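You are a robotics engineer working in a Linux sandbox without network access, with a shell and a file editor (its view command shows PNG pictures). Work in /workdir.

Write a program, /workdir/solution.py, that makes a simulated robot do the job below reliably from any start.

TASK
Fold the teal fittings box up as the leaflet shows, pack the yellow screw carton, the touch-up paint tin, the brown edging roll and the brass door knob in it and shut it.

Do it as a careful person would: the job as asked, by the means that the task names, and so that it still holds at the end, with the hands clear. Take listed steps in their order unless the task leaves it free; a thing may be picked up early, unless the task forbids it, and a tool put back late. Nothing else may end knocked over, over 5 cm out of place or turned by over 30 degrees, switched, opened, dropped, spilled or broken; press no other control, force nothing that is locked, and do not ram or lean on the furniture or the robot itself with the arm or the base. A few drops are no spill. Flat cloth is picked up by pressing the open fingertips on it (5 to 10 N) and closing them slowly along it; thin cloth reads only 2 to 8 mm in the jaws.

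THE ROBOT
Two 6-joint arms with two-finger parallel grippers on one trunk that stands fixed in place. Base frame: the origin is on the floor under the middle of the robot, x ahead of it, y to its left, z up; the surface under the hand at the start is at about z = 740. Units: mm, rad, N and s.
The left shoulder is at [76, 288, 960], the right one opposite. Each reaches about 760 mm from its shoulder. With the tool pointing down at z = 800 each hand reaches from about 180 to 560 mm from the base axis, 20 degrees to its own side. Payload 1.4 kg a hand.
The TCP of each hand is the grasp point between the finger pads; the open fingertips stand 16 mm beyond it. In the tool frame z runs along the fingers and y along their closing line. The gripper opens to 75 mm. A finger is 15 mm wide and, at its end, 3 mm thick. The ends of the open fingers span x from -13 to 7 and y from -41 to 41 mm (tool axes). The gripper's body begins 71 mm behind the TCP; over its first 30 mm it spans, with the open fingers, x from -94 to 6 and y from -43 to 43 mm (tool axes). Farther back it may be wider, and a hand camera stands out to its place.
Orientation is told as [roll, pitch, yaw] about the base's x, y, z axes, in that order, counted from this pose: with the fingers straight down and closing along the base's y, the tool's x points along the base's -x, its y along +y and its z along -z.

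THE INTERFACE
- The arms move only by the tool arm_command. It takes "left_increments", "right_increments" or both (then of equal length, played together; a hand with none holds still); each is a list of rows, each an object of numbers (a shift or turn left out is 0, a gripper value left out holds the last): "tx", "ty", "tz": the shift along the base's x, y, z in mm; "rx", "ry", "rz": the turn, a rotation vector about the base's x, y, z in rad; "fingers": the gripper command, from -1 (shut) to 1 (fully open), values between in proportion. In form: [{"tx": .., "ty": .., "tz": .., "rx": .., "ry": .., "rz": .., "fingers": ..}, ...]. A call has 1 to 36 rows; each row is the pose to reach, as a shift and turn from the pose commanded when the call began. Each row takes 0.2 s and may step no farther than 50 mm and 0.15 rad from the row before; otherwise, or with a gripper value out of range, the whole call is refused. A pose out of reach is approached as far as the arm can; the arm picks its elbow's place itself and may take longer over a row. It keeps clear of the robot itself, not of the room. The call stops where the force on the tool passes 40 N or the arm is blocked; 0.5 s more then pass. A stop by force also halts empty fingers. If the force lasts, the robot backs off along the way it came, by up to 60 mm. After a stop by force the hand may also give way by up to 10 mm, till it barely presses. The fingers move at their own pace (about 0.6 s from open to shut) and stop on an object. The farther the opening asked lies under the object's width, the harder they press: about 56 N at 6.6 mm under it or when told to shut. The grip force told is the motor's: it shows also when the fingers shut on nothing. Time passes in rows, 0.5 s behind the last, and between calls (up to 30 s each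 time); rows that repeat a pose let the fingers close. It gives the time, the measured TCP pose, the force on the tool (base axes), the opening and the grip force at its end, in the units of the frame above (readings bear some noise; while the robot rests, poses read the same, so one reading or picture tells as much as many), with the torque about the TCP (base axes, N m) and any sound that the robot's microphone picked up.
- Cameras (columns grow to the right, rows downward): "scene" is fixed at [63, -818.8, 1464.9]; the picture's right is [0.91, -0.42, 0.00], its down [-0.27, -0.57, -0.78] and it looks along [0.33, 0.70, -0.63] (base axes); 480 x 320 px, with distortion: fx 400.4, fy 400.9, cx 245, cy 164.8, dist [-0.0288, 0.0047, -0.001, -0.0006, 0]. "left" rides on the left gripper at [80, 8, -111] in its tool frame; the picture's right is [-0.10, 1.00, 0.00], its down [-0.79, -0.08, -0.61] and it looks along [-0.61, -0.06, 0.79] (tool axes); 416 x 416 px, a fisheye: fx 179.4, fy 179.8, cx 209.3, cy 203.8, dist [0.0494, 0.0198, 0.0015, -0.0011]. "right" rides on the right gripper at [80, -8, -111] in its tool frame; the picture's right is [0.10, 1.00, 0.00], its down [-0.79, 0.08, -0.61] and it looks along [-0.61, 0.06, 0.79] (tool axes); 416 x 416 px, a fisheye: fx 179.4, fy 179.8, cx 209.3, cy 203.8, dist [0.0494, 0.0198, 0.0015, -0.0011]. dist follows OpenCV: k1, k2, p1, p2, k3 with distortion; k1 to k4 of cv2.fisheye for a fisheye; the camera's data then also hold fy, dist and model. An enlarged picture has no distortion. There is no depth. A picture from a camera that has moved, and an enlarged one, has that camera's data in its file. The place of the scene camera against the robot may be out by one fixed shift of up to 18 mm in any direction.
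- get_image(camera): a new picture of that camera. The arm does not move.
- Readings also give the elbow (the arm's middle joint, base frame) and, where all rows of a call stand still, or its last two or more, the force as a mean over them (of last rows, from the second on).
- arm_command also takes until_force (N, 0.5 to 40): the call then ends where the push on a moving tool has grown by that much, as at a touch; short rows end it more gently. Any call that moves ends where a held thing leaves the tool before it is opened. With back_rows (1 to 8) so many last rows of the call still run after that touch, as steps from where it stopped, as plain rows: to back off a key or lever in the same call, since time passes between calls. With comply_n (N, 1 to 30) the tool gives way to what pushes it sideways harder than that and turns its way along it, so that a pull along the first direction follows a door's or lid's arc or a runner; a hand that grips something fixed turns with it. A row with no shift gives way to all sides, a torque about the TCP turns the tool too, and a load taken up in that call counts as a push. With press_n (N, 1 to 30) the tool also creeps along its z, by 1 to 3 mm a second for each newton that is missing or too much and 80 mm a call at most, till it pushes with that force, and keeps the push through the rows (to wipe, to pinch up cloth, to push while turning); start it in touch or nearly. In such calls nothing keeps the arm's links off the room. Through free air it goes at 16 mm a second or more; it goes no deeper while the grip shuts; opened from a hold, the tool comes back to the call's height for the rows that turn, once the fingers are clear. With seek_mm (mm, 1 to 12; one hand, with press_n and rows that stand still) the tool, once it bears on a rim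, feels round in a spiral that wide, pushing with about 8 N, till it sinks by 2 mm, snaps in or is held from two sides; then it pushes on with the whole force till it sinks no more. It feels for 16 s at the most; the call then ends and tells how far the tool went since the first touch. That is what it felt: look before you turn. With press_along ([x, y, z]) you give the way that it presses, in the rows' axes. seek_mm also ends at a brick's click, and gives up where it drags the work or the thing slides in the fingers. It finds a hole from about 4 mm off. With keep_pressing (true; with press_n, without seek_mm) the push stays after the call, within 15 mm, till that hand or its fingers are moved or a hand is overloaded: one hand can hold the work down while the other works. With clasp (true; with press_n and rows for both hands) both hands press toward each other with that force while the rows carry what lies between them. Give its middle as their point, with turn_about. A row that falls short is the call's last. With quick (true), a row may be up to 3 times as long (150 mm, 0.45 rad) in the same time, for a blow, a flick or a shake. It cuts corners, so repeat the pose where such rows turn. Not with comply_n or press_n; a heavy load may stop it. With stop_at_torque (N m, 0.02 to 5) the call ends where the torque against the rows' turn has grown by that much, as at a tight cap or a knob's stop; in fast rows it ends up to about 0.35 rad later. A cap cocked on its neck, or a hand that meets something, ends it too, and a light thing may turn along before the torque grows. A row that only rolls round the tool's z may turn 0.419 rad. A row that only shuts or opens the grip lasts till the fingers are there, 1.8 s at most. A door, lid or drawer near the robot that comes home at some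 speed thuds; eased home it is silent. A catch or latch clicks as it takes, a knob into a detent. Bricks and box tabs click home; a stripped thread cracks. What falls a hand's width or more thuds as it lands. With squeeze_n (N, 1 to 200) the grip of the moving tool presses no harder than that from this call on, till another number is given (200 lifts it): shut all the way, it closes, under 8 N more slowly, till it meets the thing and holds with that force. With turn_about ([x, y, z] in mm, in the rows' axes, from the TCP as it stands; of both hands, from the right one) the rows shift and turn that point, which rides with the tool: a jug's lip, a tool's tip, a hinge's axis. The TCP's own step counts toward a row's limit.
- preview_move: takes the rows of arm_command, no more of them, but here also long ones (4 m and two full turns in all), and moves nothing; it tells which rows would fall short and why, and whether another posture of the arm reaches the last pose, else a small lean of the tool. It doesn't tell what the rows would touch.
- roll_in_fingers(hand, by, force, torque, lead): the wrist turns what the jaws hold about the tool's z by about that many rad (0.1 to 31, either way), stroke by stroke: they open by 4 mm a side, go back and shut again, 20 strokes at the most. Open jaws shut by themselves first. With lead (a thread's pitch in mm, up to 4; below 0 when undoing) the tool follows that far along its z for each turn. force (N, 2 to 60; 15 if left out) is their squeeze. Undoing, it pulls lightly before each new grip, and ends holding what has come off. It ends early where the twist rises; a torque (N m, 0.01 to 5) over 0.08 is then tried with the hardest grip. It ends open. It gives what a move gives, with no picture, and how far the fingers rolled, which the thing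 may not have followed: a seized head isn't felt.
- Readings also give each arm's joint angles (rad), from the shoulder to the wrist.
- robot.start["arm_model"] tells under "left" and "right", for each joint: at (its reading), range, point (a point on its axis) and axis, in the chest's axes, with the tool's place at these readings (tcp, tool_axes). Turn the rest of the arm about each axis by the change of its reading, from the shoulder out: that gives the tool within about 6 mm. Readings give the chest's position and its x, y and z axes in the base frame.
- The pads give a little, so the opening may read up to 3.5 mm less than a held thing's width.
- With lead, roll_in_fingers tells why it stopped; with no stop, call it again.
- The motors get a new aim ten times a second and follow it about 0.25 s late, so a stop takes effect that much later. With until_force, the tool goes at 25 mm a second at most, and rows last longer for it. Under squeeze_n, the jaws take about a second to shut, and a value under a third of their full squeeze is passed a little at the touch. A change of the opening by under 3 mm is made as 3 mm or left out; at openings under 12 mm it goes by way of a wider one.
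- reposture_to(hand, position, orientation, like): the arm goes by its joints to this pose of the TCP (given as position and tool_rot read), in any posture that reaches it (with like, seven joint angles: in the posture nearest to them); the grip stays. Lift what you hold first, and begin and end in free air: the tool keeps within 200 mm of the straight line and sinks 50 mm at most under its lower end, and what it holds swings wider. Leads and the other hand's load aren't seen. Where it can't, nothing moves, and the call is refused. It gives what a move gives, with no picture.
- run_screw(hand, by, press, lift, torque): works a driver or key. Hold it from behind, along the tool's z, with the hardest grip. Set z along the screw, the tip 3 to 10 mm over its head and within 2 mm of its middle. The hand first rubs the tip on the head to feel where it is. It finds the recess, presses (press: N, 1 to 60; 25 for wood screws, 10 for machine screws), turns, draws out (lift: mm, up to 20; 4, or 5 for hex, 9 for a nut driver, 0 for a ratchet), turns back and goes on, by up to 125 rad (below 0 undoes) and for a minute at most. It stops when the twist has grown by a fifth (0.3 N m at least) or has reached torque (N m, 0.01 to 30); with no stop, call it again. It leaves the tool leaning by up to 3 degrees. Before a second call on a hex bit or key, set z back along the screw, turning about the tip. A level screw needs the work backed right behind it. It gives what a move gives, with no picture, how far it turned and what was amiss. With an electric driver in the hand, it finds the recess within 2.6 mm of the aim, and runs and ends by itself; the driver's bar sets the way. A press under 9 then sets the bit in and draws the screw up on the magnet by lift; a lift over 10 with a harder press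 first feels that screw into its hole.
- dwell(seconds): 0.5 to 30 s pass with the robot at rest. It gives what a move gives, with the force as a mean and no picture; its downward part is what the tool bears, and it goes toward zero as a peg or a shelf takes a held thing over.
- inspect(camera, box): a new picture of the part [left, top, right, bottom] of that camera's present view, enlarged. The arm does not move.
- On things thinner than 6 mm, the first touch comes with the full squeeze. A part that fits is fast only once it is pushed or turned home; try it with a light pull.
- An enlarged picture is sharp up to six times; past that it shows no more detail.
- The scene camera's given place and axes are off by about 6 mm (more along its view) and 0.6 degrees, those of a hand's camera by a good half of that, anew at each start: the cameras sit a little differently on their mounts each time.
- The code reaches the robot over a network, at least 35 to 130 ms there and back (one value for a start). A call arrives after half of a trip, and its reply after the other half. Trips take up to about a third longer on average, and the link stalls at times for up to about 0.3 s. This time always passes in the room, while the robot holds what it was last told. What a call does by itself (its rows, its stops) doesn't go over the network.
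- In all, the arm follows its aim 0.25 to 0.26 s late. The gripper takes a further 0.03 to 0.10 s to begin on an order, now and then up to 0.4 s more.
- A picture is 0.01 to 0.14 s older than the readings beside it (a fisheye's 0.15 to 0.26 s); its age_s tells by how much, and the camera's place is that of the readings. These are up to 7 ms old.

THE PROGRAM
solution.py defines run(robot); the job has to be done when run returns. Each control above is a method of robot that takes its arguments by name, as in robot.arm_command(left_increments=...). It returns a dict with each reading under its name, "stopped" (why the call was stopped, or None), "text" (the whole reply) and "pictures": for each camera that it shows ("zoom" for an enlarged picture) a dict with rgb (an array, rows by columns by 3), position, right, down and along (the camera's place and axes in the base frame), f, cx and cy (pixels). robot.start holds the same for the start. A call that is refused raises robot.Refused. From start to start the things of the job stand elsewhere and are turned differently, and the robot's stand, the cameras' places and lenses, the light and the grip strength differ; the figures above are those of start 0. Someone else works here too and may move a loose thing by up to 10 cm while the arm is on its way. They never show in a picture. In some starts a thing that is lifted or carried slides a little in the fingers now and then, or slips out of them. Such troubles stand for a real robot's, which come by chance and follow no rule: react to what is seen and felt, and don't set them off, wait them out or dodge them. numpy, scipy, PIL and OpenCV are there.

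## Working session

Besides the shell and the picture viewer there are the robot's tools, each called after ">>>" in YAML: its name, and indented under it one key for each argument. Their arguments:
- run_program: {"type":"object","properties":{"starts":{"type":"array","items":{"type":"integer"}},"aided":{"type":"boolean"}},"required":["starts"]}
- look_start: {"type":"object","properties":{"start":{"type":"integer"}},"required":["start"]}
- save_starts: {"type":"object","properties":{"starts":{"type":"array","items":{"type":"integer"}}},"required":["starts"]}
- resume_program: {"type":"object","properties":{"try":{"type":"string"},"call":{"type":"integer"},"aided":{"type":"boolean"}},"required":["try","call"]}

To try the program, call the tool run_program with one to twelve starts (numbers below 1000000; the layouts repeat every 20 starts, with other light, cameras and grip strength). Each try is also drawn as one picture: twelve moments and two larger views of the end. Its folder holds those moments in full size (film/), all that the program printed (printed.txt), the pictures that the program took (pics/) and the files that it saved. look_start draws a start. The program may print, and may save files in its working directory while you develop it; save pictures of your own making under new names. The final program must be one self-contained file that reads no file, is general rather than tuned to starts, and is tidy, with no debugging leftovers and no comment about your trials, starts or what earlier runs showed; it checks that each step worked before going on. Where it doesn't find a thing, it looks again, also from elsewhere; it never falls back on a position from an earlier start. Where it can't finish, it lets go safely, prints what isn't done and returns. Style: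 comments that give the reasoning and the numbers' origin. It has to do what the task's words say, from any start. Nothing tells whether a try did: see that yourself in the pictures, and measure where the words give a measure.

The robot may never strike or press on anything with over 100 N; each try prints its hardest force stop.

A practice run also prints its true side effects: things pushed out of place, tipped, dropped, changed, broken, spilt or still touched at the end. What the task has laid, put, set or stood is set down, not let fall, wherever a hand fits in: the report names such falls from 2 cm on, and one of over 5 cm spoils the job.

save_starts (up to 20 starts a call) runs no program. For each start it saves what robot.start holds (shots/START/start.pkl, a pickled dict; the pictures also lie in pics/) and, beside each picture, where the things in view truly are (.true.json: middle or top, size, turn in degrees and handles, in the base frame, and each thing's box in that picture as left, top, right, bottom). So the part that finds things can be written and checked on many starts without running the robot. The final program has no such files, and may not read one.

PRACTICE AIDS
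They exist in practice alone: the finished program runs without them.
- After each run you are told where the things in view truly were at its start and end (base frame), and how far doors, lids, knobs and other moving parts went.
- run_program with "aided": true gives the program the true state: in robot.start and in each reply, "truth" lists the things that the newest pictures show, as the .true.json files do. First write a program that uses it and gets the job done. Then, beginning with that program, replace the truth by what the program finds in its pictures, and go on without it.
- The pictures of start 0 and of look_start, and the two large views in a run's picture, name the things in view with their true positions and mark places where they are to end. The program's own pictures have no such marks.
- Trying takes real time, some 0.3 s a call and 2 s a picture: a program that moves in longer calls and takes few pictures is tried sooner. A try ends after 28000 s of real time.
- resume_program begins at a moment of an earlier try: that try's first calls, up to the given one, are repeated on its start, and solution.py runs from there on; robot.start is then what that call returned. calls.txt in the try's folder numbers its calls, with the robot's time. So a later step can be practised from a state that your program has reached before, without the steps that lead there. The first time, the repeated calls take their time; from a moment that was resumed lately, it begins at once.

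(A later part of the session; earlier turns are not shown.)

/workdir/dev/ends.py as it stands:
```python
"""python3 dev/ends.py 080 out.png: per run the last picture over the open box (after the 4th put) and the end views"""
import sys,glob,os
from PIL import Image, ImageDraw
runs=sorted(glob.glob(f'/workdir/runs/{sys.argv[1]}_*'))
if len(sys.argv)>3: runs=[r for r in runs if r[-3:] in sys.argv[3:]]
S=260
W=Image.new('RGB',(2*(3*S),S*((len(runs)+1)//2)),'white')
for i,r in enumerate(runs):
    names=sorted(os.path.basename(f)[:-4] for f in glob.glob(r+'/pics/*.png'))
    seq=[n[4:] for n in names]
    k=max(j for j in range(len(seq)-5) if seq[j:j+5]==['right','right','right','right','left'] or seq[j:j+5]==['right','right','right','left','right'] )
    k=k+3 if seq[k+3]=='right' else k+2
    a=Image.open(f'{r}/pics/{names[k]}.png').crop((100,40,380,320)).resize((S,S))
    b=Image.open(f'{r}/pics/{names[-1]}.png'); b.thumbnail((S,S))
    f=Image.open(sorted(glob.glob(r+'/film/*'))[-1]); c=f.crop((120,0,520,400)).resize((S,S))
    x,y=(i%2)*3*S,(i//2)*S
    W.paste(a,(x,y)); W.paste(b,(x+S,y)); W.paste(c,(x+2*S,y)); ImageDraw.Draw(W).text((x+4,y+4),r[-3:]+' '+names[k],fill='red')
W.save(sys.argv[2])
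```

```bash
cd /workdir; ls runs | tail -20; ls runs/085_start230; cat runs/085_start230/printed.txt | head -80; python3 dev/ends.py 085 /tmp/ends_a.png 217 228 229 231 237 240; python3 dev/ends.py 085 /tmp/ends_b.png 242 243 244 245 253
```

```text
083_start216
083_start217
083_start218
083_start219
083_start221
083_start224
083_start226
083_start227
085_start217
085_start228
085_start229
085_start230
085_start231
085_start237
085_start240
085_start242
085_start243
085_start244
085_start245
085_start253
calls.txt
film
film.png
pics
printed.txt
solution.py
locking the front wall: there is no room for the hand
locking the front wall: there is no room for the hand
locking the front wall: there is no room for the hand
locking the front wall: there is no room for the hand
locking the front wall: there is no room for the hand
locking the front wall: there is no room for the hand
locking the front wall: there is no room for the hand
Not done: locking the front wall, folding the left wing in, folding the right wing in, folding the flap in, raising the back wall, packing the screw carton, packing the paint tin, packing the edging roll, packing the door knob, shutting the lid
```

```bash
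cd /workdir; wc -l src/*; cat src/p8*.py
```

```text
     2 src/build.sh
   116 src/p1_base.py
   234 src/p2_arm.py
   139 src/p3_box.py
   324 src/p4_eyes.py
   212 src/p5_room.py
   236 src/p6_worker.py
   313 src/p7_moves.py
   713 src/p8_job.py
  2289 total
# ---------------------------------------------------------------- the job

COMFORT = 4                                 # mm of margin with which a move is made without more ado
SKEWED_CARD = 6.5                           # the most that the fingers read with one card between them
DOUBLE_WALL = 9                             # what they read with two walls and an ear between them
THING_SQUEEZE, PINCH_SQUEEZE = 25, 18
EMPTY_BELOW = 10                            # the fingers' reading with no thing between them
LOOSE_FRONT = Loose(FRONT, [(wall, top, inner) for wall in range(0, 91, 10) for top, inner in
                            ((0, 0), (8, 12), (12, 28), (18, 45), (25, 65), (55, 33), (50, 65), (72, 100))])
INSIDE = (62, 85)                           # how far from the box's middle (u, v) a thing's middle can lie in it


def pressing(newtons):
    return 0, 0, -newtons


class Job(Worker):
    def __init__(self, robot):
        super().__init__(robot)
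        self.holds = {}                     # side: the part of the box that this hand holds
        self.carried = None                 # the arm, the thing's name and the grip on it
        self.in_vain = []                   # the hands and choices tried since a panel last rose
        self.packed = []
        self.fallen = set()                 # the things that slipped out and have not been set down since
        self.maybe_inside = set()           # the things that, if lost, are looked for in the box first
        self.locked = self.wing_caught = False

    # ------------------------------------------------------------ trying, and trying again

    def until(self, what, done, step, tries):
        """Repeat a step, which goes by what was last seen, until it has worked."""
        upset = False
        for _ in range(tries):
            try:
                if upset:
                    self.recover()
                    upset = False
                if done():
                    return
                step()
            except Trouble as trouble:
                print(f'{what}: {trouble}')
                self.room.barred += trouble.barred
                upset = True
        if upset or not done():
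            raise GiveUp(what)

    def release_all(self):
        """Stop pushing, put back what is carried, open the fingers and draw the hands out."""
        if self.carried:
            arm, name, grip = self.carried
            self.motion.call('dwell', seconds=1)        # if it has slipped out, the fingers need that long to meet
            if arm.width > EMPTY_BELOW:
                pose = table_pose(*self.room.things[name]) @ grip
                self.travel(arm, raised(pose, 65))
                self.put(pose, 75)
            else:
                del self.room.things[name]
                self.fallen.add(name)
            self.carried = None
        self.holds.clear()
        # Of two arms that all but touch, the robot lets only the upper one rise, and only away from the other.
        arms = sorted(self.arms.values(), key=lambda arm: -self.from_other(arm)[1][2])
        for arm in arms:
            apart, outward = self.from_other(arm)
            aside = shift(*np.maximum(outward, [-1, -1, 0]) * np.clip(ARMS_APART - apart, 0, 11))
            tip, gap = aside @ arm.tip(), min(arm.width + 20, 75)
            if tip[2, 3] < TABLE + 100 or arm.width < 70:
                far = max(35, TABLE + WALL_TOP + 15 - tip[2, 3])
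                away = max(backed(tip, far), raised(tip, far),
                           key=lambda pose: min(self.room.clearance(arm.side, pose, gap), 0))
                self.move(arm, [Way(tip), Way(raised(tip, 3), gap), Way(raised(tip, 3)), Way(aside @ away)],
                          step=12, squeeze=200)
        for arm in arms:
            self.rest(arm)

    def recover(self):
        self.release_all()
        if self.total(FRONT) > 20 and not self.locked:      # till it is locked, it may spring back at any time
            self.loose = LOOSE_FRONT
        self.find_box()

    def best(self, choices, beside=None):
        """The arm and the choice of the best option; a hand that isn't needed makes way."""
        option, rating = self.choose(choices, beside=beside)
        if rating < -15:
            raise Trouble('there is no room for the hand')
        if beside is None:
            self.rest(self.arms[-option.side])
        return self.arms[option.side], option.choice

    # ------------------------------------------------------------ holding and moving the box

    def grip_card(self, arm, pose):
        self.move(arm, self.way(pose, 0), step=5, hold=4)
        if not EMPTY_JAWS < arm.width < SKEWED_CARD:
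            raise Trouble(f'the {arm.name} fingers read {arm.width:.1f} mm, not a card')

    def let_go(self, arm):
        self.holds.pop(arm.side, None)
        pose = arm.aim()
        self.move(arm, [Way(pose, 24), Way(pose), Way(backed(pose, 30)), Way(backed(pose, 60), 75)], step=16)

    def travel(self, arm, goal, gap=None):
        if arm.side in self.holds:
            self.let_go(arm)
        super().travel(arm, goal, gap)

    def take_hold(self, choices):
        arm, (part, grip) = self.best(choices)
        self.hover(arm, backed(grip, 38), 40)
        self.move(arm, self.way(grip), step=13)
        self.grip_card(arm, grip)
        self.holds[arm.side] = part

    def side_grips(self, side):
        return handle_options([SIDE_NEXT_TO[side]], self.box.angles, [side])

    def grips_beside(self, choices):
        """The other hand's grips on the side next to it, each no freer than it leaves the best of these options."""
        return [grip._replace(free=min(grip.free, self.choose(choices, beside=self.box.pose @ grip.poses[0])[1]))
                for grip in self.side_grips(-choices[0].side)]

    def hold_for(self, choices):
        """For a move of one hand, have the other keep the box still."""
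        holder, grips = self.arms[-choices[0].side], self.grips_beside(choices)
        if (self.holds.get(holder.side) != SIDE_NEXT_TO[holder.side]
                or self.choose(choices, beside=holder.aim())[1] < min(COMFORT, self.choose(grips)[1] - 2)):
            self.take_hold(grips)
        return holder

    def comfort(self, needs, places):
        """At each place, how well the worst served need is served by its best option."""
        worst = np.full(len(places), float(AMPLE))
        for need in needs:
            best = np.full(len(places), -200.0)
            for option in sorted(need, key=lambda option: option.cost - option.free):
                # Only where it might do better than the options before it, and it would matter.
                open_ = best < np.minimum(worst, option.free - option.cost) - 1
                if open_.any():
                    best[open_] = np.maximum(best[open_], self.rate(option, np.array(places)[open_], self.room.things))
            worst = np.minimum(worst, best)
        return worst

    def bring(self, nominal, needs, ahead=(), holder=None):
        """Unless the needs are met where the box is, carry it to where they are, and if possible those ahead too.

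        A holder is the side of the hand that will hold the box for the first need; if it can, it also carries it."""
        if holder:
            needs = needs + [self.side_grips(holder)]
        raised_sides = [part for part in SIDES if self.box.angles[part] > SHALLOW_BELOW]
        for _ in range(3):
            start = self.box.place
            comfort = self.comfort(needs + [self.grips_beside(needs[0])] if holder else needs, [start])[0]
            if comfort >= COMFORT or not raised_sides:
                return
            places, card = nominal + PLACE_STEPS, card_points(self.box.angles)[::3]
            stations = [start[None], (start + places) / 2, places]
            handles = handle_options(raised_sides, self.box.angles)
            carrying = np.array([reduce(np.minimum, [self.rate(option, at, self.room.things) for at in stations])
                                 for option in handles])
            now, midway, there = (self.room.distance(apply(table_pose(*at.T), card), self.room.things).min(1) - 10
                                  for at in stations)
            walls = apply(table_pose(*places.T), card[card[:, 2] >= min(40, card[:, 2].max())])
            # The base's middle stays 5 cm inside the table's edge; the lid's weight lies farther in.
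            # The walls only just pass under the robot's block.
            margins = np.min([self.comfort(needs, places), carrying.max(0) + 5, there, midway - min(now[0] - 12, 0),
                              self.room.inside_edge(places) - 45, (walls[..., 0].min(1) - BLOCK[0] + 10) / 2], 0)
            later = np.clip(self.comfort(ahead, places), -8, 12) if ahead else 0
            best = np.argmax(2 * np.minimum(margins, 10) + later - norm(PLACE_STEPS * [1, 1, 3]) / 20)
            if margins[best] < comfort + 2:
                return
            wanted = [option.side == holder and option.choice[0] == SIDE_NEXT_TO[holder] for option in handles]
            option = handles[np.argmax(carrying[:, best] + 12 * np.array(wanted))]
            self.take_hold([option])
            path = table_pose(*np.linspace(self.box.place, places[best], 8).T) @ option.choice[1]
            # Without a slight push the arm's errors would lift the box off the table.
            self.move(self.arms[option.side], [Way(pose, None, pressing(2)) for pose in path], step=16, turn=4, hold=1)
            self.eyes.expect_place(places[best], 8)
            self.look()

    # ------------------------------------------------------------ folding

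    def working_on(self, part, result):
        """From here on the crease may be anywhere; the next look decides."""
        self.loose = Loose([part], np.arange(-3, 106, 3))
        self.eyes.expect(part, result, 5)

    def prise(self, part, arm, flip, tilt):
        def pose(roll, gap=75):
            return prise_pose(part, flip, tilt, roll, gap)

        level = -2.3                        # the outer finger stands a card's thickness lower
        # An edge that lies on the table slips off past 17 degrees; once the finger gets under it, it stays.
        rolls, squeeze, result = ((17,), 13, 6) if self.box.angles[part] < LYING_BELOW else ((12, 26), 11, 17)
        self.hover(arm, raised(pose(level), 45), 75)
        self.move(arm, self.way(raised(pose(level), 12)))
        self.motion.settle(arm)
        self.working_on(part, result)
        self.move(arm, [self.way(pose(level)), self.way(pose(level), None, pressing(13))], step=6)
        self.move(arm, self.way(pose(level, 68), 0, pressing(19)), hold=5, squeeze=squeeze)
        # The more the hand rolls, the more its squeeze unloads the inner finger, which must not slide.
        for roll in rolls:
            self.move(arm, self.way(pose(roll, arm.width - 1), None, pressing(23)), turn=3.5)
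        eased = raised(arm.tip(), 6)
        self.move(arm, [Way(eased, 75), Way(eased), self.way(raised(pose(0), 60))], squeeze=200)

    def fold(self, part, arm, *choice):
        self.hover(arm, fold_plan(part, self.box.angles, *choice)[1][0], GRIP_GAP)
        radius, way_in, (start, top, end) = fold_plan(part, self.box.angles, *choice)

        def grip(angle):
            return face_grip(part, resting(self.box.angles), angle, radius, *choice)

        self.move(arm, self.way(way_in[1]))
        self.motion.settle(arm)
        self.working_on(part, 0.64 * (top - 12))
        self.move(arm, self.way(way_in[2]), step=7)
        self.crease(arm, grip, start, top, end, (top == OVERFOLD) * (WING_SECONDS if 'wing' in part else HOLD_SECONDS))

    def crease(self, arm, grip, start, top, end, seconds):
        """Grip, fold, hold, and go back to about where the crease will stay before letting go."""
        self.grip_card(arm, grip(start))
        self.move(arm, self.ways(grip(sweep(start, top, 6))), step=15)
        if seconds:
            self.motion.call('dwell', seconds=seconds)
        self.move(arm, self.ways(grip(sweep(top, end, 6))), step=15)
        self.let_go(arm)

    def work_ahead(self, parts):
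        """The needs of the steps that are left for these parts."""
        return [panel_options(part, {**self.box.angles, part: angle}) for part in parts for angle in (0, 17, 46)
                if angle > self.box.angles[part] - 10]

    def raise_panel(self, part, nominal, group):
        """One more step toward upright, for a side, a wing or the flap.  A way that got nowhere loses favour."""
        def choices():
            return [option._replace(cost=option.cost + 5 * self.in_vain.count((option.side, option.choice)))
                    for option in panel_options(part, self.box.angles)]

        self.bring(nominal, [choices()], self.work_ahead(group))
        before, (arm, choice) = self.box.angles[part], self.best(choices())
        self.in_vain.append((arm.side, choice))
        (self.prise if before < PRISE_BELOW else self.fold)(part, arm, *choice)
        self.look()
        if self.box.angles[part] > before + 3:
            self.in_vain.clear()

    def fold_ear(self, part, side):
        self.bring(EARS_PLACE[side], [ear_options(ear, self.box.angles, side) for ear in EARS[side]
                                      if ear == part or not self.is_folded(ear)], holder=-side)
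        holder = self.hold_for(ear_options(part, self.box.angles, side))
        arm, (flip, tilt, start) = self.best(ear_options(part, self.box.angles, side), holder.aim())

        def grip(angle):
            return ear_grip(part, self.box.angles, angle, flip, tilt)

        def entry():
            return make_pose(grip(start)[:3, :3], grip(self.box.angles[part])[:3, 3])

        self.hover(arm, backed(entry(), 38), 44)
        self.move(arm, self.way(entry()), step=12)
        self.working_on(part, SQUARE)
        self.crease(arm, grip, start, OVERFOLD, 88, HOLD_SECONDS)
        self.look(4)

    def is_folded(self, part):
        return self.box.angles[part] >= DONE_FROM

    def total(self, parts):
        return sum(self.box.angles[part] for part in parts)

    def working_on_front(self, result):
        self.loose = LOOSE_FRONT
        for part, angle in front_angles(result).items():
            self.eyes.expect(part, angle, 5)

    def curl_front(self):
        """Give the front's three creases enough of a set for a finger to get under the inner wall."""
        self.bring(FRONT_PLACE, [curl_options(self.box.angles)] + locking_needs(), holder=LEFT)
        holder = self.hold_for(curl_options(self.box.angles))
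        level = holder.aim()
        arm, choice = self.best(curl_options(self.box.angles), level)
        self.hover(arm, curl_entry(self.box.angles, *choice)[0], CURL_GAP)
        _, between, touching = curl_entry(self.box.angles, *choice)
< truncated lines 296-443 >
...   forward = -2 * (angles['lid'] > BENT_FROM), 0, 0        # what the short lever takes
        self.move(left, [lid(total, forward) for total in sweep(start, 144, 6) if total >= start] + [lid(150)], step=15)
        if norm(left.lag()) > 16:
            self.move(left, [lid(total) for total in sweep(150, 60, 6)], step=15)
            self.wing_caught = True
            raise Trouble('a wing is caught on the side')
        if start < 150:
            for part, angle in zip(BACK, (89, 58)):
                self.eyes.expect(part, angle, 4)
        self.move(right, self.ways([shift(-15, 0, 0) @ BACKSTOP, flap_push(-110, 85)]), step=15, hold=1)
        self.tuck_flap(lid)

    def tuck_flap(self, lid):
        """Push the flap in while it is still above the wall, and bring it down inside with the lid."""
        left, right = self.arms[LEFT], self.arms[RIGHT]
        self.glance(right)
        # Too hard a push would slide the box, so it gets deeper only if the flap has landed on the wall.
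        for u in (-56, -51, -46):
            self.motion.move({left: lid(159), right: self.way(flap_push(-92, 76))}, step=12)
            for arm in (left, right):
                self.motion.settle(arm)
            self.move(right, self.way(flap_push(u, 76)), step=6)
            self.motion.move({left: lid(171), right: self.way(flap_push(u - 4, 62))}, step=3)
            if left.lag()[2] < 6:
                return self.move(right, self.ways([flap_push(-90, 70), flap_push(-110, 110)]), step=15)
        raise Trouble('the flap is caught on the wall')

    def shut(self):
        left, right = self.arms[LEFT], self.arms[RIGHT]
        if self.total(BACK) < TUCKED_FROM:
            self.ready_lid()
            self.swing_lid()
        else:
            self.hover(left, raised(LID_PRESS, 35), 0)
            self.working_on_back(range(0, 91, 10))
        self.move(left, [self.way(LID_PRESS), self.way(LID_PRESS, None, pressing(6))], step=5)
        self.motion.call('dwell', seconds=HOLD_SECONDS)
        # Only friction holds the lid: it follows a finger that leaves fast, and stays under one that leaves slowly.
        # The first 2 mm take longest, as the joints' friction turns round there.
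        self.move(left, [self.way(LID_PRESS, None, pressing(newtons)) for newtons in range(5, -1, -1)], hold=2)
        for rise, step in ((2, 0.1), (14, 1)):
            self.move(left, Way(raised(left.aim(), rise)), step=step)
        self.lift_off(left)
        for part in BACK:
            self.eyes.expect(part, 90, 2)
        for arm in (right, left):
            self.rest(arm)
        self.look()

    # ------------------------------------------------------------ the things

    def spot_things(self, views):
        """Look all over the table for the things whose place isn't known."""
        points = ground(MAP_X, MAP_Y, 0)
        allowed = (self.room.distance(points) > 15) & (self.room.inside_edge(points) > 0)
        if self.locked:
            card = np.ones(allowed.shape, np.uint8)
            card[cell_of(self.box.points())] = 0
            allowed &= CELL * distance_transform_edt(card) > 12
        for name, thing in THINGS.items():
            if name not in self.room.things and name not in self.packed:
                place = spot(thing, views, allowed & (self.room.distance(points, self.room.things) > 6))
                if place is not None:
                    self.room.things[name] = place

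    def slot_place(self, name):
        return np.array([*apply(self.box.pose, [*THINGS[name].slot, 0])[:2], self.box.place[2] + 90])

    def is_inside(self, place):
        return self.locked and (abs(apply(np.linalg.inv(self.box.pose), [*place[:2], TABLE])[:2]) < INSIDE).all()

    def sighting(self, name, view, near):
        """How clearly the thing shows near a place (1 is just enough), and where."""
        thing = THINGS[name]
        mark, floor = (thing.boxed, CARD) if self.is_inside(near) else (thing.near, 0)
        place, contrast = pinpoint(mark, view, near, floor)
        place[2] = near[2] + (place[2] - near[2] + 90) % 180 - 90
        return contrast / mark.least, place

    def locate(self, name, arm, near):
        """Make sure by a picture from this hand that the thing is near a place."""
        view = self.picture(arm)
        self.eyes.admit([view])
        clearness, place = self.sighting(name, view, near)
        self.room.things.pop(name, None)
        if clearness < 1:
            raise Trouble('it is not where it should be')
        self.room.things[name] = place
        return place

    def spot_inside(self, name, arm):
        """Whether this hand sees the thing in the box."""
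        self.travel(arm, self.view_pose(arm, apply(self.box.pose, [0, 0, 20])), 75)
        view = self.picture(arm)
        self.eyes.track([view], 5)
        for clearness, place in sorted((self.sighting(name, view, self.slot_place(other)) for other in THINGS),
                                       key=lambda found: -found[0]):
            if clearness > 1 and self.is_inside(place) and all(
                    norm((place - self.slot_place(other))[:2]) > 30 for other in self.packed):
                self.room.things[name] = place
                return True
        return False

    def find_thing(self, name):
        """Look into the box and over the table, with one hand and then with the other as well.

        Should a sighting in the box prove false, the next search goes over the table first."""
        views = []
        for arm in sorted(self.arms.values(), key=lambda arm: -arm.side * THINGS[name].slot[1]):
            self.rest(self.other(arm))
            if self.locked and name in self.maybe_inside and self.spot_inside(name, arm):
                self.maybe_inside.remove(name)
                return
            views += self.tour(arm, HIGH_VIEWS)
            self.eyes.admit(views)
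            self.spot_things(views)
            if name in self.room.things:
                return
        self.maybe_inside.add(name)
        raise Trouble('it is not to be seen')

    def others(self, name):
        return [other for other in self.room.things if other != name]

    def pick_choices(self, name, packing):
        card = apply(np.linalg.inv(table_pose(*self.room.things[name])), self.box.points())
        return pick_options(THINGS[name], card, packing)

    def packing_grip(self, name):
        return self.choose(self.pick_choices(name, True), self.room.things[name], things=self.others(name))

    def pick(self, name, option):
        arm, (grip, width), expected = self.arms[option.side], option.choice, self.room.things[name]
        self.rest(self.other(arm))
        self.travel(arm, table_pose(*expected) @ raised(grip, 65), option.gap)
        place = self.locate(name, arm, expected)
        if norm((place - expected)[:2]) > 22:
            raise Trouble('it has been moved')
        pose = table_pose(*place) @ grip
        self.move(arm, Way(raised(pose, 32)))
        self.motion.settle(arm)
        self.move(arm, Way(pose), step=12)
        self.move(arm, Way(pose, 0), hold=6, squeeze=THING_SQUEEZE)
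        # A thing that has fallen on its side is narrower, and still fits under the lid.
        if not EMPTY_BELOW < arm.width < width + 4:
            raise Trouble(f'the fingers read {arm.width:.1f} mm, not its width')
        self.carried = arm, name, grip
        if self.locked:
            self.maybe_inside.add(name)

    def put(self, pose, gap):
        """Set the carried thing down from right over its place, and take the hand away upward."""
        arm, name, _ = self.carried
        self.motion.settle(arm)
        self.move(arm, Way(pose), step=8, hold=1)
        if arm.width < EMPTY_BELOW:
            raise Trouble('it has slipped out of the fingers')
        self.carried = None
        self.fallen.discard(name)
        self.move(arm, [Way(pose, gap), Way(pose), Way(pose), Way(raised(pose, 50)), Way(raised(pose, 70), 75)],
                  step=12, squeeze=200)

    def is_parked(self, name):
        if name not in self.room.things:
            return False
        return abs(self.room.things[name][1]) > 360 and self.packing_grip(name)[1] > -5

    def parking_plan(self, name, option):
        """The score of the best parking spot for this grip, the grip and the spot."""
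        start, others = self.room.things[name], self.others(name)
        spots = ground(np.arange(340, 521, 20), np.arange(400, 521, 20) * option.side, 0).reshape(-1, 3)
        # The thing is set down with the fingers facing away from the arm's foot, as is easiest to take it again.
        facing = np.arctan2(-option.choice.pose[1, 0], -option.choice.pose[0, 0])
        turn = np.degrees(np.arctan2(spots[:, 1] - FOOT * option.side, spots[:, 0] - 60) - facing) - start[2]
        spots[:, 2] = start[2] + (turn + 180) % 360 - 180
        paths = np.linspace(start, spots, 7)
        margins = np.min([self.rate(option, paths.reshape(-1, 3)).reshape(7, -1).min(0),
                          self.rate(option, [start], others).repeat(len(spots)), self.room.inside_edge(spots) - 50,
                          self.room.distance(spots, others) - 65, self.room.distance(spots) - 85,
                          self.room.bare[cell_of(spots)] - 25], 0)
        scores = np.minimum(margins, 15) - norm(spots[:, :2] - start[:2]) / 25
        return scores.max(), option, spots[scores.argmax()]

    def passing_heights(self, name, path, spare):
        """How high the thing has to be at each place of a path.  The lower it is carried, the less harm a slip does."""
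        card = self.box.points()
        crossed = np.where(norm(card[:, None, :2] - path[:, :2]) < 52, card[:, 2:] - TABLE, 0).max(0)
        return np.maximum(crossed, TALLEST * (self.room.distance(path, self.others(name)) < 45)) + spare

    def park(self, name):
        """The box needs the middle of the table, so the thing waits at the side."""
        if name not in self.room.things:
            return self.find_thing(name)
        start, others = self.room.things[name], self.others(name)
        choices = [option for option in self.pick_choices(name, False) if self.rate(option, [start], others)[0] > -20]
        if not choices:
            raise Trouble('it is out of reach')
        _, option, goal = max((self.parking_plan(name, option) for option in choices), key=lambda plan: plan[0])
        arm, grip = self.arms[option.side], option.choice.pose
        self.pick(name, option)
        path = np.linspace(self.room.things[name], goal, 12)
        height = self.passing_heights(name, path[1:], 10).max()
        self.move(arm, [Way(pose) for pose in raised(table_pose(*path.T) @ grip, height)], step=20)
        self.put(table_pose(*goal) @ grip, 75)
        self.locate(name, arm, goal)

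    def carry_in(self, name, slot):
        """Take the thing to over its slot: low and round the lid if the arm is clear that way, else over everything."""
        arm, _, grip = self.carried
        start, end = self.room.things[name], self.box.pose @ slot @ np.linalg.inv(grip)
        turn = np.degrees(np.arctan2(end[1, 0], end[0, 0])) - start[2]
        straight = np.linspace(start, [*end[:2, 3], start[2] + (turn + 180) % 360 - 180], 15)
        for bow in (0, 30, 60, 90):
            path = straight - np.outer(sind(np.linspace(0, 180, 15)), [bow, 0, 0])
            heights = np.maximum.accumulate(self.passing_heights(name, path, 14))
            poses = raised(table_pose(*path[:-1].T) @ grip, heights[1:])
            if (heights[-1] < WALL_TOP + 20 and self.room.inside_edge(path).min() > 10
                    and self.room.clearance(arm.side, poses, arm.width, self.others(name)).min() > -8
                    and gap_between(*balls(arm.side, poses, arm.width)[:2], self.box.points(), 0).min() > 12):
                self.move(arm, [Way(pose) for pose in poses] + [self.way(raised(slot, 62))], hold=1)
                return self.glance(arm)
        self.hover(arm, raised(slot, 62), None)

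    def pack(self, name):
        if name not in self.room.things:
            return self.find_thing(name)
        thing, (option, rating) = THINGS[name], self.packing_grip(name)
        place = self.room.things[name]
        astray = name in self.fallen or norm((place - self.slot_place(name))[:2]) > 10
        # A thing that has fallen into the box is set down properly too, unless it can't be got at.
        if not self.is_inside(place) or (astray and rating > -10):
            if rating < -10:
                return self.park(name)
            slots = slot_options(thing, self.box.angles, option.side)
            self.bring(CLOSING_PLACE, [slots])
            arm, slot = self.best(slots)
            self.pick(name, option)
            self.carry_in(name, slot)
            self.put(self.box.pose @ slot, thing.width + 9)
            self.locate(name, arm, self.slot_place(name))
        del self.room.things[name]
        self.packed.append(name)

    # ------------------------------------------------------------ all of it

    def steps(self):
        """The work in order: each part's name, the test that it is done, a step toward it and the most steps."""
        yield 'finding the box', lambda: self.room.charted, lambda: self.spot_things(self.survey()), 3
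        for name in THINGS:
            yield f'moving the {name} aside', partial(self.is_parked, name), partial(self.park, name), 8
        # The first side has to be raised where the blank lies; from then on it is a handle.
        for part in sorted(SIDES, key=lambda part: -self.choose(prise_options(part, FLAT))[1]):
            yield f'folding the {part} up', partial(self.is_folded, part), \
                partial(self.raise_panel, part, SIDES_PLACE, SIDES), 20
        for side in BOTH:
            for part in EARS[side]:
                yield f'folding the {part} in', partial(self.is_folded, part), partial(self.fold_ear, part, side), 5
        yield 'locking the front wall', lambda: self.locked, self.form_front, 8
        for part in LID_FLAPS:
            yield f'folding the {part} in', partial(self.is_folded, part), \
                partial(self.raise_panel, part, LID_PLACE, LID_FLAPS), 20
        yield 'raising the back wall', lambda: self.total(BACK) >= RAISED_FROM, self.raise_back, 4
        for name in THINGS:
            yield f'packing the {name}', lambda name=name: name in self.packed, partial(self.pack, name), 10
        yield 'shutting the lid', lambda: self.total(BACK) >= SHUT_FROM, self.shut, 6


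def run(robot):
    job = Job(robot)
    steps = job.steps()
    try:
        for step in steps:
            job.until(*step)
        print('The box is folded, packed and shut.')
    except GiveUp as step:
        print('Not done:', ', '.join([str(step)] + [name for name, *_ in steps]))
    for _ in range(3):
        try:
            return job.release_all()
        except Trouble as trouble:
            print(f'letting go: {trouble}')
```

View /tmp/ends_a.png

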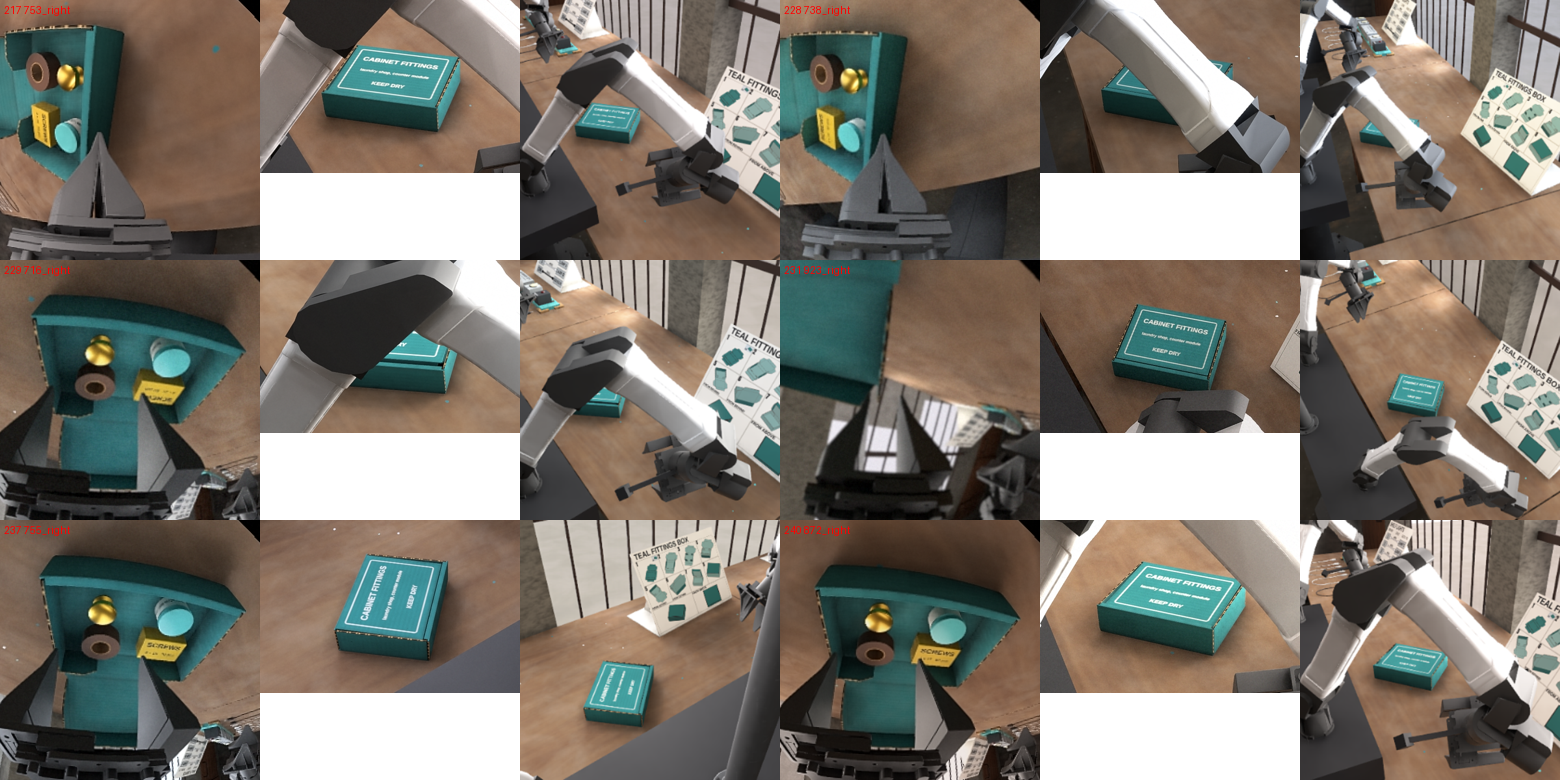

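View /tmp/ends_b.png

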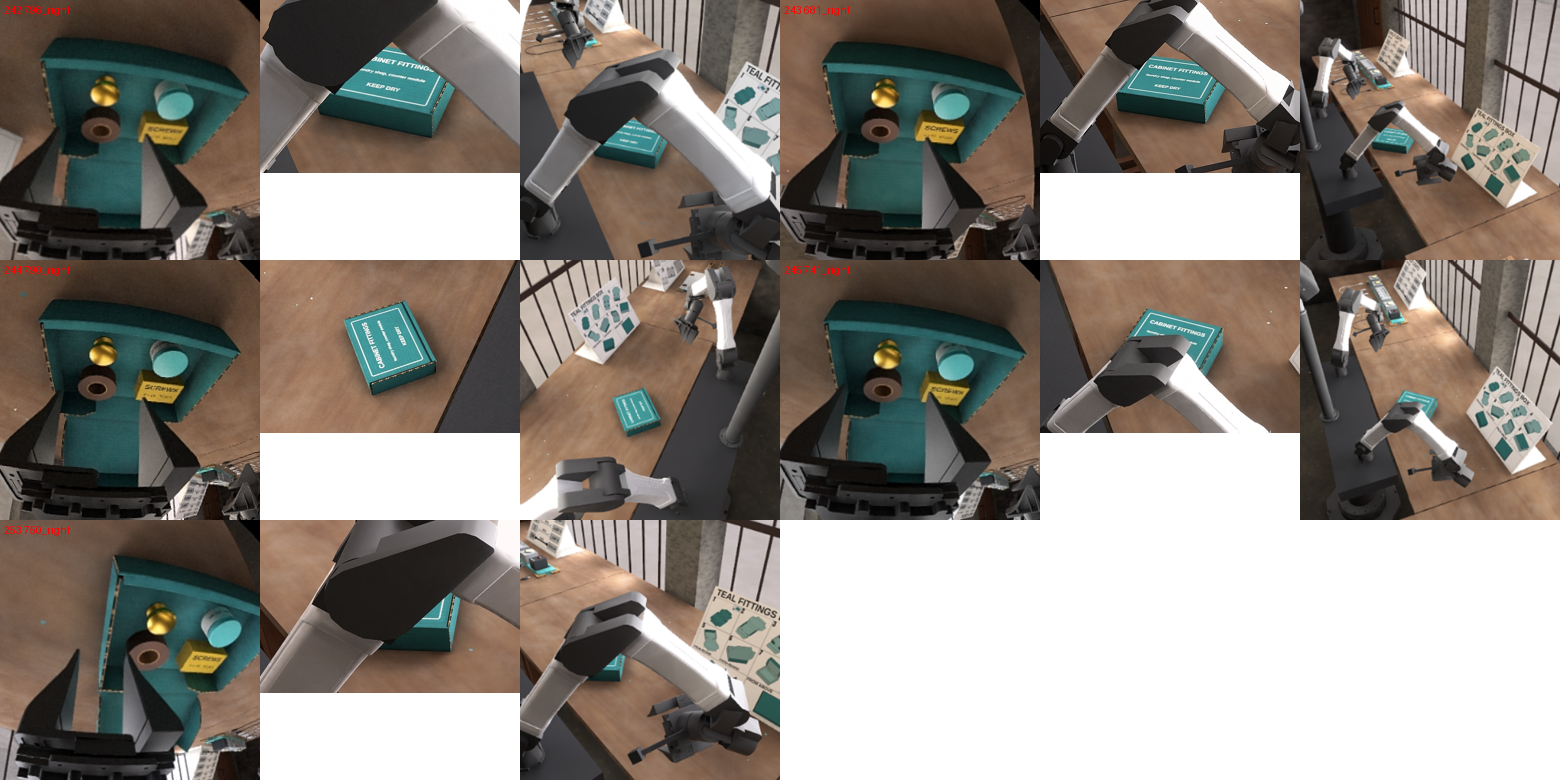

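View /workdir/runs/085_start230/film.png

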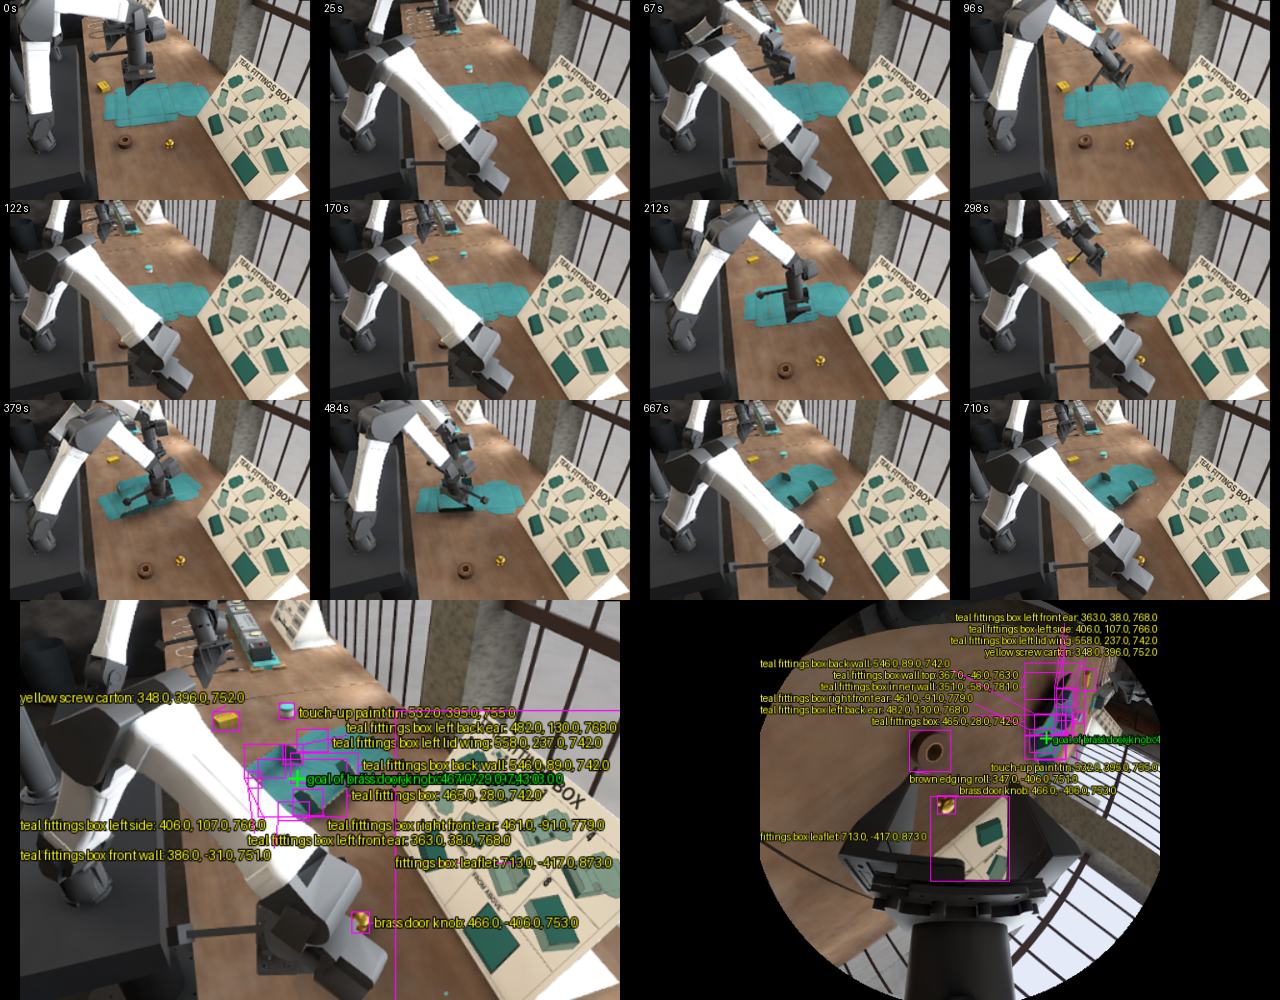

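```bash
cd /workdir; sed -n 285,445p src/p8_job.py
```

```text
        _, between, touching = curl_entry(self.box.angles, *choice)
        self.working_on_front(CURL_END)
        self.move(holder, Way(self.box.pose @ TIPPED @ np.linalg.inv(self.box.pose) @ level), step=8, turn=2.5, hold=1)
        self.move(arm, self.ways([between, touching]), step=10)
        self.motion.move({arm: self.way(curl_grip(CURL_START, *choice), 12), holder: Way(level)}, step=4, turn=2)
        self.crease(arm, lambda numbers: curl_grip(numbers, *choice), CURL_START, CURL_TOP, CURL_END, HOLD_SECONDS)
        self.look()

    def press(self, arm, pose, newtons):
        self.hover(arm, raised(pose, 25), 0)
        self.move(arm, self.way(raised(pose, 8)), step=10)
        self.motion.settle(arm)
        self.move(arm, [self.way(pose), self.way(pose, None, pressing(newtons))], step=8, hold=1)

    def lift_off(self, arm):
        tip = arm.tip()
        self.move(arm, [Way(tip), Way(raised(tip, 70))], step=20)

    def roll_front(self, arm):
        """Roll the inner wall over and pinch it to the front wall."""
        rolling = rolling_ways(self.box.angles)
        first, gap, _ = rolling[0]
        beside = shift(-7 if gap else -18, 0, 3) @ first
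        self.hover(arm, backed(beside, 40), gap)
        self.move(arm, self.way(beside), step=15)
        self.working_on_front((50, 12, 45))
        self.move(arm, [self.way(*way) for way in rolling], step=10)
        # There it has no leverage.  The creases keep some of the turn, so the next go starts from higher up.
        if arm.lag() @ self.box.pose[:3, 0] < -11:
            raise Trouble('the finger has stuck near the crease')
        # The arm is soft, so the opening goes by the height that the fingers have truly got down to.
        for newtons in np.arange(3, 24, 2):
            height = min(arm.tip()[2, 3] - TABLE, 56)
            if height < PINCH_HEIGHT + 4:
                break
            gap = straddling_gap(height - 6)
            self.move(arm, self.way(straddle(height - 6, gap), gap, pressing(newtons)), step=6)
        else:
            raise Trouble('the fingers are stuck on top of the wall')
        self.move(arm, [self.way(straddle(height, gap), gap, (3, 0, -5)) for gap in (30, 24, 19, 15)])
        self.move(arm, self.way(straddle(height, 10), 0), hold=4, squeeze=PINCH_SQUEEZE)
        # If the tabs meet the base too soon, the inner wall has to rise, which it can only while the pads are off it.
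        for _ in range(8):
            if arm.width < DOUBLE_WALL + 2:
                break
            self.move(arm, self.way(straddle(height, arm.width), arm.width + 5), hold=1)
            self.move(arm, self.way(straddle(height + 2, 10), 0), hold=6, squeeze=2 * PINCH_SQUEEZE)
        if not DOUBLE_WALL - 2 < arm.width < DOUBLE_WALL + 9:
            raise Trouble(f'the fingers read {arm.width:.1f} mm, not the double wall')
        self.working_on_front((90, 55, 122))
        for part in SIDES + [ears[0] for ears in EARS.values()]:
            self.eyes.expect(part, 89, 2)

    def lock_front(self):
        """One hand pinches the double wall, and the other pushes its top down till the tabs click into their slots."""
        left, right = self.arms[LEFT], self.arms[RIGHT]
        self.bring(FRONT_PLACE, locking_needs())
        self.rest(right)
        self.press(left, BASE_PRESS, 12)
        self.roll_front(right)
        clicks, pinch = self.motion.clicks, right.aim()
        self.lift_off(left)
        self.press(left, WALL_PRESS, 24)
        thickness = min(right.width, DOUBLE_WALL)
        # The pinch's friction holds the wall up, so it drops as the fingers open.  Should the tabs swing
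        # past their slots, the fingers close again, but with so much play that they only guide the wall.
        self.move(right, Way(pinch, 15), hold=2)
        for play in (0.8, 0.2, 1.3, -0.4):
            if self.motion.clicks > clicks:
                break
            for newtons, gap in ((8, thickness + play), (24, 15)):
                self.move(left, self.way(WALL_PRESS, None, pressing(newtons)), hold=2)
                self.move(right, Way(pinch, gap), hold=2)
        self.move(right, [Way(pinch, 30), Way(pinch), Way(raised(pinch, 70))], squeeze=200)
        self.lift_off(left)
        self.locked = self.motion.clicks > clicks
        if self.locked:
            # A push right over the inner wall takes it all the way down.
            self.press(left, shift(3, 0, -2) @ WALL_PRESS, 20)
            self.lift_off(left)
            self.loose = NONE_LOOSE
            for part, angle in LOCKED.items():
                self.eyes.expect(part, angle, 0.3)
            self.eyes.rigid.update(LOCKED)
        self.look()

    def form_front(self):
        # A side that leans out holds its ear too high for the wall to go over it; a grip sets it upright.
        for side in BOTH:
            if self.box.angles[SIDE_NEXT_TO[side]] < 81:
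                self.take_hold(self.side_grips(side))
        if self.total(FRONT) < 110 and apply(panel_frame('inner wall', self.box.angles), [-178.7, 0, 0])[2] < 42:
            self.curl_front()
        else:
            self.lock_front()

    def working_on_back(self, lid_angles):
        self.loose = Loose(BACK, list(itertools.product(range(0, 91, 9), lid_angles)))

    def raise_back(self):
        for side, (_, ear) in EARS.items():
            if self.box.angles[ear] < KNOCKED_BELOW:
                self.fold_ear(ear, side)
        self.bring(CLOSING_PLACE, [back_options(self.box.angles)], holder=RIGHT)
        holder = self.hold_for(back_options(self.box.angles))
        arm, choice = self.best(back_options(self.box.angles), holder.aim())

        def grip(numbers):
            return back_grip(self.box.angles, numbers, *choice)

        self.hover(arm, backed(grip(back_start(self.box.angles)), 40), 30)
        start = back_start(self.box.angles)
        self.move(arm, self.way(grip(start)), step=12)
        self.working_on_back(range(0, 41, 10))
        self.crease(arm, grip, start, BACK_TOP, BACK_END, HOLD_SECONDS)
        for part, angle in zip(BACK, (25, 7)):
            self.eyes.expect(part, angle, 5)
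        self.look()

    def ready_lid(self):
        """Put right what would keep the lid from swinging shut."""
        wall, lid = back_start(self.box.angles)
        # A lid that is bent more than its wall gives way first, and its wings run into the ears.
        if wall < min(lid - 5, 35):
            self.raise_back()
        for part in LID_FLAPS[:2]:
            if self.box.angles[part] < KNOCKED_BELOW and self.total(BACK) < 120:
                self.raise_panel(part, CLOSING_PLACE, [])
        if self.wing_caught:
            for side in BOTH:
                self.take_hold(self.side_grips(side))
            self.wing_caught = False

    def swing_lid(self):
        """One hand pushes the lid.  The other keeps the box from sliding, then tucks the flap in past the wall."""
        left, right = self.arms[LEFT], self.arms[RIGHT]
        if self.total(BACK) < 120:
            self.bring(CLOSING_PLACE, shutting_needs(self.box.angles))
        self.rest(left)
        self.hover(right, shift(-15, 0, 30) @ BACKSTOP, 0)
        self.move(right, self.ways([shift(-10, 0, 0) @ BACKSTOP, BACKSTOP]), step=10)
        start, angles = self.total(BACK), self.box.angles
        self.hover(left, shift(35, 0, 25 * (start > 110)) @ lid_push(start, angles), 0)

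        def lid(total, push=NO_PUSH):
            return self.way(lid_push(max(total, start), angles), None, push)

        self.working_on_back(range(0, 91, 10))
        forward = -2 * (angles['lid'] > BENT_FROM), 0, 0        # what the short lever takes
        self.move(left, [lid(total, forward) for total in sweep(start, 144, 6) if total >= start] + [lid(150)], step=15)
        if norm(left.lag()) > 16:
            self.move(left, [lid(total) for total in sweep(150, 60, 6)], step=15)
            self.wing_caught = True
            raise Trouble('a wing is caught on the side')
        if start < 150:
            for part, angle in zip(BACK, (89, 58)):
                self.eyes.expect(part, angle, 4)
        self.move(right, self.ways([shift(-15, 0, 0) @ BACKSTOP, flap_push(-110, 85)]), step=15, hold=1)
        self.tuck_flap(lid)

    def tuck_flap(self, lid):
```

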